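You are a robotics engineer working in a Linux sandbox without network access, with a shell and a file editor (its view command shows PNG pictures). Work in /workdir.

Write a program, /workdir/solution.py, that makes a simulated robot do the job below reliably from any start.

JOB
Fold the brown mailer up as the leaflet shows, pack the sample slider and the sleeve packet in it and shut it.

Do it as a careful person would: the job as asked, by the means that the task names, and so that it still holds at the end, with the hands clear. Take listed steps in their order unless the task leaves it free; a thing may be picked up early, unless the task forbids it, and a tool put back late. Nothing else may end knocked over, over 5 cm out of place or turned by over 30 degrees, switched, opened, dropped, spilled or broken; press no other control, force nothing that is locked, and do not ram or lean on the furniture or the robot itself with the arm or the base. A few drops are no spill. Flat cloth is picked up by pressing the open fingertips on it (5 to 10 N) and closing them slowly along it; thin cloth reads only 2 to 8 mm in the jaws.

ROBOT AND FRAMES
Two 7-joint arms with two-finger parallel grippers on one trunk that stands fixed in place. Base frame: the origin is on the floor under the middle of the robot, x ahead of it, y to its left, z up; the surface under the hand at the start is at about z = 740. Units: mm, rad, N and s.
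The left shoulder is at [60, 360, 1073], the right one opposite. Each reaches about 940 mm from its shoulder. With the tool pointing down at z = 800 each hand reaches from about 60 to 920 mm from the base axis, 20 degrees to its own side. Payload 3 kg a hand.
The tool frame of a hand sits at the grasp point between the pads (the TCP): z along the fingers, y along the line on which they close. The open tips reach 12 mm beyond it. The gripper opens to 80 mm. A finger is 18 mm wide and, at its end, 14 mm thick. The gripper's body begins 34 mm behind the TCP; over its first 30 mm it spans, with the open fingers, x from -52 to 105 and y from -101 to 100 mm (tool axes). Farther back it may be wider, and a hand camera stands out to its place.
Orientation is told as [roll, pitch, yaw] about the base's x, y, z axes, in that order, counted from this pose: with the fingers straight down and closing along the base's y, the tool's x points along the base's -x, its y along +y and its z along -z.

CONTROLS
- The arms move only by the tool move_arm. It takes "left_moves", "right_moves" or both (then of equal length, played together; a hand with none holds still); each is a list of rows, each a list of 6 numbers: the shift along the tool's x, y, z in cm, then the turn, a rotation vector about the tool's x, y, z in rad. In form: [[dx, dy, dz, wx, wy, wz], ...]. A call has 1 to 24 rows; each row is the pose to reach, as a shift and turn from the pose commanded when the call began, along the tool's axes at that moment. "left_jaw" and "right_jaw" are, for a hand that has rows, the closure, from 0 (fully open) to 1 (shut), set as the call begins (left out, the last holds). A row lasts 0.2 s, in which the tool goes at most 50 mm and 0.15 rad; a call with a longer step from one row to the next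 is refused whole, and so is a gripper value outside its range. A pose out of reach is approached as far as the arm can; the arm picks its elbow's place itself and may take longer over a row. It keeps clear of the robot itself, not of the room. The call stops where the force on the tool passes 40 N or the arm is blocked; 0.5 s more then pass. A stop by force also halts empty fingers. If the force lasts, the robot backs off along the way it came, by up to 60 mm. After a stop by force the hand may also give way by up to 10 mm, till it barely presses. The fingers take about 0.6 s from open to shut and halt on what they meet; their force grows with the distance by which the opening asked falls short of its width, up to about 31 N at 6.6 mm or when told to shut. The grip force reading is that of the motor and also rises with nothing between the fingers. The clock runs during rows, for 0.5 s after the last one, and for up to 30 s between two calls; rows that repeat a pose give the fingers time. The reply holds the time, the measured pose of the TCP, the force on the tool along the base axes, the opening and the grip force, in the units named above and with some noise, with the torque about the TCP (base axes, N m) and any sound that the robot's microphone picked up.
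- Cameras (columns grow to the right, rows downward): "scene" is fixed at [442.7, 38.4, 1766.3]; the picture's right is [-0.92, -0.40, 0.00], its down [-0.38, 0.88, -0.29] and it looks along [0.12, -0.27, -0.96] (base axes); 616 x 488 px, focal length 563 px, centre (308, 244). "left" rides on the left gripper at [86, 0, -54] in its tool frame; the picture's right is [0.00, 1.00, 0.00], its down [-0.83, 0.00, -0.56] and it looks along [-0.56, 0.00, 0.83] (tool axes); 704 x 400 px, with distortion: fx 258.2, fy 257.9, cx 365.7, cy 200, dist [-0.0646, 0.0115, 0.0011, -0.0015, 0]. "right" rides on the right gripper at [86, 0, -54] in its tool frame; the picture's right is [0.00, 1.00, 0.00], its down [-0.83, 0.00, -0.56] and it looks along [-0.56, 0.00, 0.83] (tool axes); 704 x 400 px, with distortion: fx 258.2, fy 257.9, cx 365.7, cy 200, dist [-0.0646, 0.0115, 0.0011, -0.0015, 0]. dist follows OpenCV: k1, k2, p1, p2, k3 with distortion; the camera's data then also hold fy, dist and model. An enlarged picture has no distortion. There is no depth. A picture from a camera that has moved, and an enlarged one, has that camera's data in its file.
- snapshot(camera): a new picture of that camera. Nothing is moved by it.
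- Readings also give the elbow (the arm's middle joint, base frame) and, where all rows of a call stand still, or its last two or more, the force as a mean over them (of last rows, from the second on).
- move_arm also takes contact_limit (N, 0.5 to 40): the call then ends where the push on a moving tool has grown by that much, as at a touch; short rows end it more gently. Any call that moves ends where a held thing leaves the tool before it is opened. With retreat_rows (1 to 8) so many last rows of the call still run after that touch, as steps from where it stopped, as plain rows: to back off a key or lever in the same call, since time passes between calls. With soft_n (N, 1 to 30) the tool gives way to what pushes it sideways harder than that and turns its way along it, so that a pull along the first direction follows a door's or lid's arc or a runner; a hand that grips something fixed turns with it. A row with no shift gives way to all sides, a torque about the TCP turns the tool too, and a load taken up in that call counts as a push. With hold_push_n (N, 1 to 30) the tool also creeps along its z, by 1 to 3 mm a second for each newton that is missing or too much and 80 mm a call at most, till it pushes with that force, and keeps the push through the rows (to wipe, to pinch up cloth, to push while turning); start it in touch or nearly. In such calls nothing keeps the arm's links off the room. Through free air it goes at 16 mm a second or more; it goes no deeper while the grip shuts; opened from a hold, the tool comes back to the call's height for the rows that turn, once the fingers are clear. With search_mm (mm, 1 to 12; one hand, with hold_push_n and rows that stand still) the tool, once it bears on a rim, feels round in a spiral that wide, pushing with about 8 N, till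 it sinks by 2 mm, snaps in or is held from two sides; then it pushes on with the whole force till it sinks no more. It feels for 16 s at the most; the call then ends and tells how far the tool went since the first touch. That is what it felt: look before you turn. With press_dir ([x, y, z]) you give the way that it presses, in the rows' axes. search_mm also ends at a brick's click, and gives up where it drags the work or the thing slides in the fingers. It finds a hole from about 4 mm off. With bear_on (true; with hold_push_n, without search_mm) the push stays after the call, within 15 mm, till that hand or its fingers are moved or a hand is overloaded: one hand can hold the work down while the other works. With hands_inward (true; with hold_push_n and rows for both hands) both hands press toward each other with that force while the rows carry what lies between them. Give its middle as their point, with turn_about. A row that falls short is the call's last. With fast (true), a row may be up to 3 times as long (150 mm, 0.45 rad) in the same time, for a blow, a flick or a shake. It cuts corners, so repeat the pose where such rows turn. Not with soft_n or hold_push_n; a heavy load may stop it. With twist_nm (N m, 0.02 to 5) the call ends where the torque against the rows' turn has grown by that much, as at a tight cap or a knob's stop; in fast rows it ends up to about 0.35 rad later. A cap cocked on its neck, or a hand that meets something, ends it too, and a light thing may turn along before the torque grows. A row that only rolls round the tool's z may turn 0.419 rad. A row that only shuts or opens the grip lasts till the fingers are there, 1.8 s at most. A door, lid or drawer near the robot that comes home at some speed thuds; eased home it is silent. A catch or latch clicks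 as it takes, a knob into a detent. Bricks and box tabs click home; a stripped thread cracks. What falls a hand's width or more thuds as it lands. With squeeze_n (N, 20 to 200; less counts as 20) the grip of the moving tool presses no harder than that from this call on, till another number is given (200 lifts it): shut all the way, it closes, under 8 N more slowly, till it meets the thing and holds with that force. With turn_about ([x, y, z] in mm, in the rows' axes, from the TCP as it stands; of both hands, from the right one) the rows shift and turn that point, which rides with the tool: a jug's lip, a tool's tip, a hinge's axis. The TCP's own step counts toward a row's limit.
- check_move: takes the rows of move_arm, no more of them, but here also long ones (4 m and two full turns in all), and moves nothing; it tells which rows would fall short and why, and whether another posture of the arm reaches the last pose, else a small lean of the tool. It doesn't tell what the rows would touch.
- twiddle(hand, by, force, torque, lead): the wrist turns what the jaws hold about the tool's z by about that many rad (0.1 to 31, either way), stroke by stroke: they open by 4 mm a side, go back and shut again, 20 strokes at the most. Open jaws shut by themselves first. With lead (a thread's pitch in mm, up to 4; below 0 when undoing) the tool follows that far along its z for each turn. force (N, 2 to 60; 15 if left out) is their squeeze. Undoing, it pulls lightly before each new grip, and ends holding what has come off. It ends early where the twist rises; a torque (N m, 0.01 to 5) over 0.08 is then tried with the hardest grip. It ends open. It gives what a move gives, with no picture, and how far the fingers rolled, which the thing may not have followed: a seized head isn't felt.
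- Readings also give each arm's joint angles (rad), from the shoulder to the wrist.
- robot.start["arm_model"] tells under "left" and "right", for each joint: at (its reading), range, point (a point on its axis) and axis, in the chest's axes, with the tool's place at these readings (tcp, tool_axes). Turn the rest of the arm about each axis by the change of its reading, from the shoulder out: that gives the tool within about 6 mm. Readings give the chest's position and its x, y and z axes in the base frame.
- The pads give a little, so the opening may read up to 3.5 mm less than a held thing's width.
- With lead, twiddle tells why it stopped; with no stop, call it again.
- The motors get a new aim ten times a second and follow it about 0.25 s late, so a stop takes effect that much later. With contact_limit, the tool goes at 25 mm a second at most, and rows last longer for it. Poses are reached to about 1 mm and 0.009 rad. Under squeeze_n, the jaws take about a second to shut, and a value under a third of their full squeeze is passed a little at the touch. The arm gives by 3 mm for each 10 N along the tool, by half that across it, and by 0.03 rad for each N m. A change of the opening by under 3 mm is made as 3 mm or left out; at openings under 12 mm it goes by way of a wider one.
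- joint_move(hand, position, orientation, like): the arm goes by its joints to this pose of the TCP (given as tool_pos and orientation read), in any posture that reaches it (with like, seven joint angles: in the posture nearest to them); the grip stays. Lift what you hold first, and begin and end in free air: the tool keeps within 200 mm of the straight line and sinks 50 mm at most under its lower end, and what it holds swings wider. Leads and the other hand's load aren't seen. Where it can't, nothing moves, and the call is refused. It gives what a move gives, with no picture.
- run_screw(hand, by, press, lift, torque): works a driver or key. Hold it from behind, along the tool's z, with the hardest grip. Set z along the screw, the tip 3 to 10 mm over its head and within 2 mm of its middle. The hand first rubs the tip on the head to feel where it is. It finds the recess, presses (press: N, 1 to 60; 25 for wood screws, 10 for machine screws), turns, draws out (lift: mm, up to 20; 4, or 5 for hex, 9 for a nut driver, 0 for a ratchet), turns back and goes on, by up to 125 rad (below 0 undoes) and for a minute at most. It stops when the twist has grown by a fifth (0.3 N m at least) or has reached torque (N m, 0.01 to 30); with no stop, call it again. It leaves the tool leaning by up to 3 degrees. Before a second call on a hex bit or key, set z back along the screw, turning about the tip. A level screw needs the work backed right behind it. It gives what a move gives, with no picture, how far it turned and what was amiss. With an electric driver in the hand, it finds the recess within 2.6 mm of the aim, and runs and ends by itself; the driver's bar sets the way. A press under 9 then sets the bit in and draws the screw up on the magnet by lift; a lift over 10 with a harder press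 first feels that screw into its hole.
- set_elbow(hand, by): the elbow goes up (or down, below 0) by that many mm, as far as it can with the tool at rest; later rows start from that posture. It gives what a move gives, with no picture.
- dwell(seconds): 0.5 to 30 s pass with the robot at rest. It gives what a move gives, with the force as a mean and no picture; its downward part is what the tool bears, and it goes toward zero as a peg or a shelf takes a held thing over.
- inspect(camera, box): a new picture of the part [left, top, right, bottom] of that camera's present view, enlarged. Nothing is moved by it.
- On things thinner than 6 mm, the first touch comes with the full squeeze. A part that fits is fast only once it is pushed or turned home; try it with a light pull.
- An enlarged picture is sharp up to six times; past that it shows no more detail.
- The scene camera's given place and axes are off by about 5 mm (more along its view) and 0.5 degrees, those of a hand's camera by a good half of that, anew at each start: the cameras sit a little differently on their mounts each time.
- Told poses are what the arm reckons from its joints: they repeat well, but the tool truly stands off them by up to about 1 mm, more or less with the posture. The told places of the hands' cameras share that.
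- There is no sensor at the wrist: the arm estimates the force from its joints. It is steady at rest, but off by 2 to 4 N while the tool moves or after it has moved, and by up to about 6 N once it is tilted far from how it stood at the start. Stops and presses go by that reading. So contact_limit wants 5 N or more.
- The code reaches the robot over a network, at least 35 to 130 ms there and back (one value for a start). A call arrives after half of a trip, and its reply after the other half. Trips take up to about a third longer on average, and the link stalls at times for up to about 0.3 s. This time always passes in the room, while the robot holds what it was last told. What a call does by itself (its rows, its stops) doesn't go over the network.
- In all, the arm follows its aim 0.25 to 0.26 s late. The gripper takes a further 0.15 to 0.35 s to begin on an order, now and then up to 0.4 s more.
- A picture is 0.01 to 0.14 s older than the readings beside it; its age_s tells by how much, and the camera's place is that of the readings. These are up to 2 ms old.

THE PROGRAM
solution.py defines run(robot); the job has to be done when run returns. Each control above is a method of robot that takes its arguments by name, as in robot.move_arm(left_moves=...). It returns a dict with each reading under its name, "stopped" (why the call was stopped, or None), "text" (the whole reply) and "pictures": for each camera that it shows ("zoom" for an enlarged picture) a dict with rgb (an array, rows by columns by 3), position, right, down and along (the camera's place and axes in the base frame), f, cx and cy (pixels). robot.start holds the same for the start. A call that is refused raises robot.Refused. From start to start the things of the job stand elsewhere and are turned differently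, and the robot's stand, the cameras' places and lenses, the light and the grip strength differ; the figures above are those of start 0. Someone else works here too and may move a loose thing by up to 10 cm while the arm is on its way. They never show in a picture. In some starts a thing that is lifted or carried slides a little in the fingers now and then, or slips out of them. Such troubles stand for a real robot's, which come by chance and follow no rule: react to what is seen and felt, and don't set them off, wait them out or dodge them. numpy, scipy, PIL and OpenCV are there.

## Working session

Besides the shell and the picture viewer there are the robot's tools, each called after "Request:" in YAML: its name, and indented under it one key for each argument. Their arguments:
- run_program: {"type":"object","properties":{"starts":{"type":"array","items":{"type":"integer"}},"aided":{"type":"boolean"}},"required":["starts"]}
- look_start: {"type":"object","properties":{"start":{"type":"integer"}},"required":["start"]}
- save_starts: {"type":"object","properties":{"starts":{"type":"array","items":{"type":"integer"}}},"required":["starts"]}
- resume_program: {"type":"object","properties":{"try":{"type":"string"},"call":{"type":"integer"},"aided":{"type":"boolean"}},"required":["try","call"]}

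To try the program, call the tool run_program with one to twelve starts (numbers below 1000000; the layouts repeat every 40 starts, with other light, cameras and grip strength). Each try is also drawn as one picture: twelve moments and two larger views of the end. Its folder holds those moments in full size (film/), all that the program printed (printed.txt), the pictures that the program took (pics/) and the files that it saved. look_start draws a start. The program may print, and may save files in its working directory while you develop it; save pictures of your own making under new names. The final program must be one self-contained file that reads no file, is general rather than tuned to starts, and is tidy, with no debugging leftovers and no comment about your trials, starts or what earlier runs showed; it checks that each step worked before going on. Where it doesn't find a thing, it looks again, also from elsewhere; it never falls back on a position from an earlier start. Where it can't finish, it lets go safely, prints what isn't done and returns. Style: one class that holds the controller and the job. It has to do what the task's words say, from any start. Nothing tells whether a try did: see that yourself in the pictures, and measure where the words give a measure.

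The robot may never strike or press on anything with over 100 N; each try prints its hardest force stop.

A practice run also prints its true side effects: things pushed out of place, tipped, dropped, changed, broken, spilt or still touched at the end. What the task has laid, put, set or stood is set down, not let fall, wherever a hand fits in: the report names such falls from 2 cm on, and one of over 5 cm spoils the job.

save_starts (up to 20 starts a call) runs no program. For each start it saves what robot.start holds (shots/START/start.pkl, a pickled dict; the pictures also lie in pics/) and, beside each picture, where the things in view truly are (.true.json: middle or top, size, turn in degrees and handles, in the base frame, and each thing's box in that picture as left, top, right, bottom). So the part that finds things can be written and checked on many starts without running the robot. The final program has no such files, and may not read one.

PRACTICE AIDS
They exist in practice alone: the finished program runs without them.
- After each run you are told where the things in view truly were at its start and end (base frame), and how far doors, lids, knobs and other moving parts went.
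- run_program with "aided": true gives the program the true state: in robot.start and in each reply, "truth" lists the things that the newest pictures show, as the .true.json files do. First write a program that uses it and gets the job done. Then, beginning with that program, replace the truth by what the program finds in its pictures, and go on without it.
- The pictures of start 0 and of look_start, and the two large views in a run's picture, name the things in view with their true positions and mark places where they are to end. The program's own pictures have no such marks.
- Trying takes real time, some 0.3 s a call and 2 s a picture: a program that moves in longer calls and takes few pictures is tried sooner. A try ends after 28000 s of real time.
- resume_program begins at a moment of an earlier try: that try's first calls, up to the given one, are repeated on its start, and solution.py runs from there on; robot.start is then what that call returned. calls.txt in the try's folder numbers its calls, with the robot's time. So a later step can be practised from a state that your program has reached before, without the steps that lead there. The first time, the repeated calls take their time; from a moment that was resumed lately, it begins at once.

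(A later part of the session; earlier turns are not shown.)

```bash
cd /workdir && sed -n 331,800p dev/job.py
```

```text
            if self.load(RIGHT) < 10:
                break
        else:
            raise Setback("the front wall's edge is caught in the fingers")
        self.holder = RIGHT
        self.box["front"] = 90
        self.stroke(LEFT, [(vec(35, 58, 35), pin)])

    def raise_back(self):
        """Hold the lid down and tip the floor over by the front wall, to break the back crease."""
        def tipped(angles, slack=0):
            return [self.on_front(70, 50, max(90, a - 8), 5, a, slack * min(a / 15, 1)) for a in angles]

        prop = facing(OUTWARD, 30)
        self.slide(np.clip(424, self.box["x"] - 108, self.box["x"]))
        if self.box.get("back", 0) < 45:
            self.approach(LEFT, (vec(60, 200, 45), prop))
            self.jaws(LEFT, 20)
            self.press(LEFT, (60, 200), prop, 15, 0)
            self.stroke(RIGHT, tipped(range(8, 113, 8), 1))
            self.stroke(LEFT, [(vec(60, 200, 22), prop), (vec(70, 222, 30), prop), (vec(250, 222, 110), prop)])
            self.stroke(RIGHT, tipped(range(118, 143, 6), 1))
            self.wait(9)
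            self.box["back"] = 69
            self.stroke(RIGHT, tipped(range(140, 5, -10)))
        self.stroke(RIGHT, tipped([0]), step=3)
        self.slide(max(self.goal(), 424))
        self.bear(RIGHT)
        self.inspect(back=(69, 6))
        if self.box["back"] < 58:
            raise Setback("the back wall does not stay up")

    def slide(self, x):
        """Push or pull the held box along the table."""
        self.play({self.holder: [shifted(self.aim[self.holder], x - self.box["x"], 0, 0)]}, step=15)
        self.box["x"] = x

    def fold_ears(self, s):
        """Sweep one side's two ears inward with a fingertip and hold each until its crease has set."""
        def sweeping(x, y, z, pitch):
            return reaching((x, y, z), facing(FORWARD, np.clip((110 - x) / 5, 0, 10), pitch), (0, 46.5, 8))

        def front(x, y, z=32):
            return sweeping(x, y, z, 0)

        def back(x, y, z=33):
            return sweeping(x, y, z, 22)

        def behind(x, y, z=28):
            return reaching((x, y, z), facing(OUTWARD, 38), (0, -21.5, 8))

        self.approach(s, front(165, -80, 100))
        self.stroke(s, [front(*p) for p in ((165, -80), (141, -75), (139, -50), (129, -35), (115, -25), (102, -18),
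                                            (87, -14), (73, -17), (60, -21), (50, -26))], step=10)
        self.wait(3)
        self.stroke(s, [front(*p) for p in ((60, -21), (78, -20), (98, -22), (125, -22), (190, -22, 90))], step=15)
        self.stroke(s, [behind(190, 88, 90)], 30)
        self.confirm([self.view(s)], {**self.box, HAND[s] + " front ear": 91})
        self.stroke(s, [behind(*p) for p in ((170, 88), (132, 88), (132, 60), (125, 40), (111, 20), (140, 30),
                                             (180, 40))], step=12)
        self.stroke(s, [behind(200, 30, 80), back(175, 30, 70)], 80)
        self.stroke(s, [back(*p) for p in ((158, 30), (155, 60), (138, 58), (124, 40), (106, 24), (92, 20), (78, 22),
                                           (62, 30), (52, 38))], step=10)
        self.wait(3)
        self.stroke(s, [back(*p) for p in ((62, 30), (78, 22), (102, 18), (125, 18), (190, 20, 90))], step=15)
        self.inspect(**{HAND[s] + "_back_ear": (91, 2)})

    def tilt_front(self, wall):
        """Turn the held front wall about its crease to this angle."""
        start = self.here(self.holder)
        turn = 90 - np.degrees(np.arcsin(-start[1][2, 1])) - wall
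        count = int(abs(turn) / 4) + 1
        self.stroke(self.holder, [turned(start, "x", turn * (i + 1) / count, (0, -54, 0)) for i in range(count)])
        self.box["front"] = wall

    def hand_over(self, s, x, depth, wall):
        """This hand takes the front wall and the other lets go."""
        if self.holder != s:
            self.tilt_front(wall)
            grip = self.on_front(x, depth, wall, 5)
            self.approach(s, shifted(grip, 15, 0, 80))
            self.jaws(s, 16)
            self.stroke(s, [self.on_front(x, 85, wall, 5), grip], step=10)
            self.pinch(s, "front wall")
            self.holder, old = s, self.here(-s)
            self.jaws(-s, 16)
            self.stroke(-s, [shifted(old, 0, 0, 60), shifted(old, 150, 0, 110)])
            self.bear(s)
        self.inspect()

    @staticmethod
    def lower_tip(x, z, lean, opening):
        """A hand that closes across a side wall, with the end of its outer finger at x and z."""
        return reaching((x, 0, z), facing(FORWARD, lean), (0, -opening / 2, TIP[2]))

    def raise_side(self, s):
        """Tip the box to get a fingertip under a side, and fold the outer wall up."""
        def tip(x, z):
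            return self.lower_tip(x, z, 40, 80)

        def arc(angle, radius=110):
            c, n = cos_sin(angle)
            return tip(93.3 + radius * c + 2 * n, 1.5 + radius * n - 2 * c)

        self.clicks = 0
        grip = self.to_box(-s, self.pose(-s))[0], self.here(-s)[1]
        self.approach(s, tip(260, 80))
        self.stroke(-s, [turned(grip, "y", angle, (93.3, 0, 0)) for angle in (0, 2, 4, 6, 8)])
        self.stroke(s, [tip(250, 16), tip(205, 16)], step=15)
        self.stroke(-s, [turned(grip, "y", angle, (93.3, 0, 0)) for angle in (6, 4, 2, 0)])
        self.bear(-s, 12)
        self.stroke(s, [arc(angle) for angle in (20, 35, 50, 65, 80, 95)], step=15)
        self.wait(2)
        self.stroke(s, [arc(75), arc(55, 112), tip(185, 130), tip(240, 130)], step=20)
        self.inspect(**{HAND[s] + "_outer": (46, 8)})

    def square_up(self, s):
        """Pull the back wall upright by a lid wing and lean the holding hand in, so that its palm keeps
        the back ear down."""
        def hook(x, y, z=135):
            return reaching((x, y, z), facing(INWARD, 72), (0, 40, 8))

        reach = 47
        for _ in range(4):
            self.tilt_front(85)
            self.approach(s, hook(190, 130))
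            self.stroke(s, [hook(112, 130), hook(112, reach)], step=12)
            self.tilt_front(92.5)
            self.bear(-s, 14)
            self.stroke(s, [hook(112, 153), hook(112, 115), hook(190, 115)], step=12)
            self.inspect(back=(88, 8), lid=(-1, 2), front=(91.5, 1))
            if 85.5 < self.box["back"] < 90:
                return
            reach += np.clip(2 * (self.box["back"] - 88), -5, 5)
        raise Setback("the back wall does not stay upright")

    def roll_side(self, s):
        """Roll the inner wall over the ears and press its two tabs into the floor."""
        tip = self.lower_tip
        if self.clicks < 2:
            self.approach(s, tip(240, 130, 55, 42))
            self.stroke(s, [tip(240, 50, 55, 42)], 42)
            self.stroke(s, [tip(*p, 42) for p in ((190, 41, 55), (96, 41, 55), (95.5, 40, 40), (95.5, 40, 12),
                                                  (95.5, 36, 0), (95.5, 23, 0))], step=10, turn=4.6)
            for opening in (32, 22):
                self.stroke(s, [tip(95.5, 23, 0, opening)], opening, hold=3, may_stop=True)
            for height in (12, 10, 9, 9):
                if self.clicks < 2:
                    self.clamp_side(s)
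                    self.loosen(s)
                    self.seat_side(s, height)
            self.seat_side(s, 8)
            self.jaws(s, 24)
            self.stroke(s, [tip(95, 100, 0, 9.8), tip(200, 130, 0, 9.8)])
        if self.clicks < 2:
            raise Setback(f"the {HAND[s]} wall's tabs did not click home")
        self.box.update({HAND[s] + " " + name: angle for name, angle in (
            ("outer", 90), ("top", 86), ("inner", 94), ("front ear", 90), ("back ear", 90))}, back=89)
        self.tilt_front(89.5)
        self.bear(-s)
        self.inspect()

    def clamp_side(self, s):
        """Squeeze the inner wall against the outer one, and rock the hand where the tabs drag on the floor."""
        self.bear(-s, 12)
        self.stroke(s, [self.lower_tip(95, 23, 0, min(self.gap(s), 16))], 0, hold=6, may_stop=True, squeeze_n=20)
        for lean in (2, 4, 6, 8, 10):
            if self.gap(s) > 10:
                self.stroke(s, [self.lower_tip(95, 23, lean, self.gap(s))], hold=1, may_stop=True)
        self.stroke(s, [self.lower_tip(95, 23, 0, 9.8)], turn=2, may_stop=True)
        self.bear(-s, 12)

    def loosen(self, s):
        """Hold a side wall so lightly that the fingers slide down it until the palm presses on its top."""
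        opening = 8.8
        for _ in range(5):
            self.play({s: [self.aim[s]]}, 15, hold=1, may_stop=True, squeeze_n=200)
            self.play({s: [self.aim[s]]}, opening, hold=4, may_stop=True)
            if self.gap(s) > 10.3:
                opening -= 0.5
            elif self.readings[HAND[s] + "_gripper_force"] > 9:
                opening += 0.5
            else:
                return

    def seat_side(self, s, height):
        """Press on a side wall's top with the palm."""
        self.stroke(s, [self.lower_tip(95, height, 0, 9.8)], step=1.3, may_stop=True)
        self.stroke(s, [self.lower_tip(95, 23, 0, 9.8)], step=4, may_stop=True)

    def take_front(self, s):
        """Grip the finished box by its front wall, coming in ahead of the lid's wings."""
        if self.holder == s:
            return
        grip = self.on_front(30, 50)
        self.approach(s, (vec(170, -112, 95), grip[1]))
        self.stroke(s, [shifted(grip, 0, -58, 41), shifted(grip, 0, -22, 38), shifted(grip, 0, -22, 0), grip], step=20)
        self.pinch(s, "front wall")
        self.holder = s
        self.bear(s)

    def let_go(self, **folds):
        """Let go of the finished box and look at it."""
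        if self.holder:
            s, self.holder = self.holder, None
            grip = self.here(s)
            self.jaws(s, 80, hold=3)
            self.stroke(s, [shifted(grip, 0, -22, 4), shifted(grip, 0, -22, 42), shifted(grip, 0, -58, 48)], step=20)
        self.inspect(**folds)

    def fold_wing(self, s):
        """Sweep a wing forward and in, then pinch it flat against the lid so that it stays square."""
        def finger(x, y, opening=48):
            return reaching((x, y, 124), facing(INWARD, 80), (0, -opening / 2, TIP[2]))

        self.take_front(-s)
        self.approach(s, finger(190, 105))
        self.jaws(s, 48)
        self.stroke(s, [finger(*p) for p in ((120, 100), (118, 50), (104, 32), (84, 24), (64, 23), (50, 32),
                                             (47, 36))], step=10)
        self.stroke(s, [finger(47, 43, 17)], 17, hold=3)
        self.wait(2.5)
        self.stroke(s, [finger(47, 36)], 48, hold=2)
        self.stroke(s, [finger(64, 23), finger(100, 23), finger(190, 23)], step=15)
        self.withdraw(s)
        self.let_go(**{HAND[s] + "_wing": (91, 6)})

    def turn_box(self, s):
        """Turn the box by its front wall so that its back faces the other hand."""
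        self.take_front(s)
        self.bear(s, 3)
        start, origin, turn = self.aim[s], self.frame()[0], wrap(90 * s - 90 - self.box["yaw"])
        shift = vec(max(490 - origin[0], 0), -origin[1], 0)
        self.play({s: [shifted(turned(start, "z", turn * t, origin), *shift * t) for t in np.arange(1, 16) / 15]})
        self.box.update(x=origin[0] + shift[0], y=0, yaw=wrap(self.box["yaw"] + turn))
        self.let_go()

    @staticmethod
    def along_tuck(lid, tuck, distance, off=0):
        """A point that far along the tuck from its crease, and off its middle plane to the outside."""
        (cl, sl), (c, n) = cos_sin(lid), cos_sin(lid + tuck)
        return vec(0, 54 - 104.5 * sl - distance * n + off * c, 64.5 + 104.5 * cl + distance * c + off * n)

    def fold_tuck(self, s):
        def grip(lid, tuck, distance=52):
            return self.along_tuck(lid, tuck, distance), facing(INWARD, 0, lid + tuck)

        self.approach(s, grip(0, 0, 110))
        self.stroke(s, [grip(0, 0)], step=15)
        self.pinch(s, "tuck")
        self.stroke(s, [grip(-min(6, angle / 5), angle) for angle in range(7, 92, 7)])
        self.wait(9)
        if not self.holds_card(s):
            raise Setback("the tuck slipped out of the fingers")
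        self.stroke(s, [grip(-4, angle) for angle in range(85, 50, -8)])
        self.jaws(s, 48)
        self.box["tuck"] = 53
        self.stroke(s, [grip(-4, 53, 110)], step=15)

    def back_up(self, s):
        """Set two fingertips against the back wall, so that the box cannot slide away."""
        axes = rot("z", 90) @ facing(INWARD, 74)
        self.approach(s, (vec(0, 120, 90), axes), ELBOW_OUT)
        self.stroke(s, [(vec(0, 95, 52), axes), (vec(0, 68.3, 52), axes)], step=8)

    def close_lid(self, s):
        """Lower the lid with one fingertip curling the tuck in behind the front wall and the other on top."""
        opening = 32

        def straddle(lid, tuck, pitch=12):
            axes = facing(INWARD, 0, pitch)
            c, n = cos_sin(min(lid + tuck - pitch, 90))
            lid_normal = vec(0, *cos_sin(lid))
            root = self.along_tuck(lid, tuck, 0, CARD / 2)
            along = self.along_tuck(lid, tuck, 1, CARD / 2) - root
            deepest = (CARD / 2 - (root + opening * axes[:, 1] - [0, 54, 64.5]) @ lid_normal) / (along @ lid_normal)
            point = self.along_tuck(lid, tuck, min(38 - TIP[1] * n, deepest), CARD / 2 + TIP[1] * c)
            return reaching(point, axes, (0, -opening / 2, TIP[2]))

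        def on_lid(lid, y, pitch=0):
            c, n = cos_sin(lid)
            point = 0, y, 64.5 + ((54 - y) * c + CARD / 2) / n
            return reaching(point, facing(INWARD, 0, pitch), (0, opening / 2, TIP[2]))

        self.stroke(s, [shifted(straddle(0, 53), 0, -10, 45)], opening)
        self.stroke(s, [shifted(straddle(0, 53), 0, -6, 8)])
        self.stroke(s, [straddle(*p) for p in ((0, 53), (5, 59), (12, 70), (20, 82), (28, 93), (36, 103), (44, 112),
                                               (52, 119, 14), (58, 119, 18), (64, 114, 20), (70, 108, 20))], step=5)
        for point in ((72, -16, 12), (76, -22, 4), (82, -25), (87, -25), (92, -25)):
            self.stroke(s, [on_lid(*point)], step=3)
        self.wait(8)
        self.stroke(s, [shifted(self.here(s), 0, 0, 8), shifted(self.here(s), 0, 0, 70)], step=10)
        self.stroke(-s, [shifted(self.here(-s), 0, 40, 0), shifted(self.here(-s), 0, 70, 100)])

    def shut(self):
        self.back_up(RIGHT)
        if self.box["tuck"] < 40:
            self.fold_tuck(LEFT)
        self.close_lid(LEFT)
        self.inspect(lid=(90, 5), tuck=(90, 2))
        if self.box["lid"] < 84:
            raise Setback("the lid does not stay down")

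    # The job

    def steps(self):
        return [("finding the blank", self.calibrate),
                ("raising the front wall", self.raise_front),
                ("raising the back wall", self.raise_back),
                ("folding the left ears in", self.fold_ears, LEFT),
                ("changing to the left hand", self.hand_over, LEFT, 76.5, 29, 85),
                ("folding the right ears in", self.fold_ears, RIGHT),
                ("raising the right wall", self.raise_side, RIGHT),
                ("squaring the back wall", self.square_up, RIGHT),
                ("locking the right wall", self.roll_side, RIGHT),
                ("changing to the right hand", self.hand_over, RIGHT, 70, 50, 90),
                ("raising the left wall", self.raise_side, LEFT),
                ("locking the left wall", self.roll_side, LEFT),
                ("letting the box stand", self.let_go),
                ("packing the slider", self.pack, "slider"),
                ("packing the sleeve packet", self.pack, "packet"),
                ("folding the left wing", self.fold_wing, LEFT),
                ("folding the right wing", self.fold_wing, RIGHT),
                ("turning the box", self.turn_box, LEFT),
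                ("shutting the lid", self.shut)]

    def recover(self):
        """Draw the working hands back, and look at the mailer afresh."""
        if self.holder and not self.holds_card(self.holder):
            self.holder = None
        for s in HAND:
            if s != self.holder:
                self.back_off(s)
        if self.holder:
            self.bear(self.holder)
        if self.box_begun():
            self.inspect()

    def box_begun(self):
        return "mailer" in self.things and self.box.get("front", 0) > 20

    def attempt(self, step, *arguments):
        for tries_left in reversed(range(TRIES)):
            try:
                if tries_left < TRIES - 1:
                    self.recover()
                return step(*arguments)
            except (Setback, self.robot.Refused) as setback:
                if not tries_left:
                    raise
                print(f"Trying again: {setback}.")

    def run(self):
        steps = self.steps()
        try:
            while steps:
                self.attempt(*steps[0][1:])
                steps.pop(0)
            print("The mailer is folded, packed and shut.")
        except (Setback, self.robot.Refused) as trouble:
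            for s in HAND:
                self.back_off(s)
            print(f"Stopped: {trouble}. Not done: {', '.join(step[0] for step in steps)}.")


def run(robot):
    Packer(robot).run()
```

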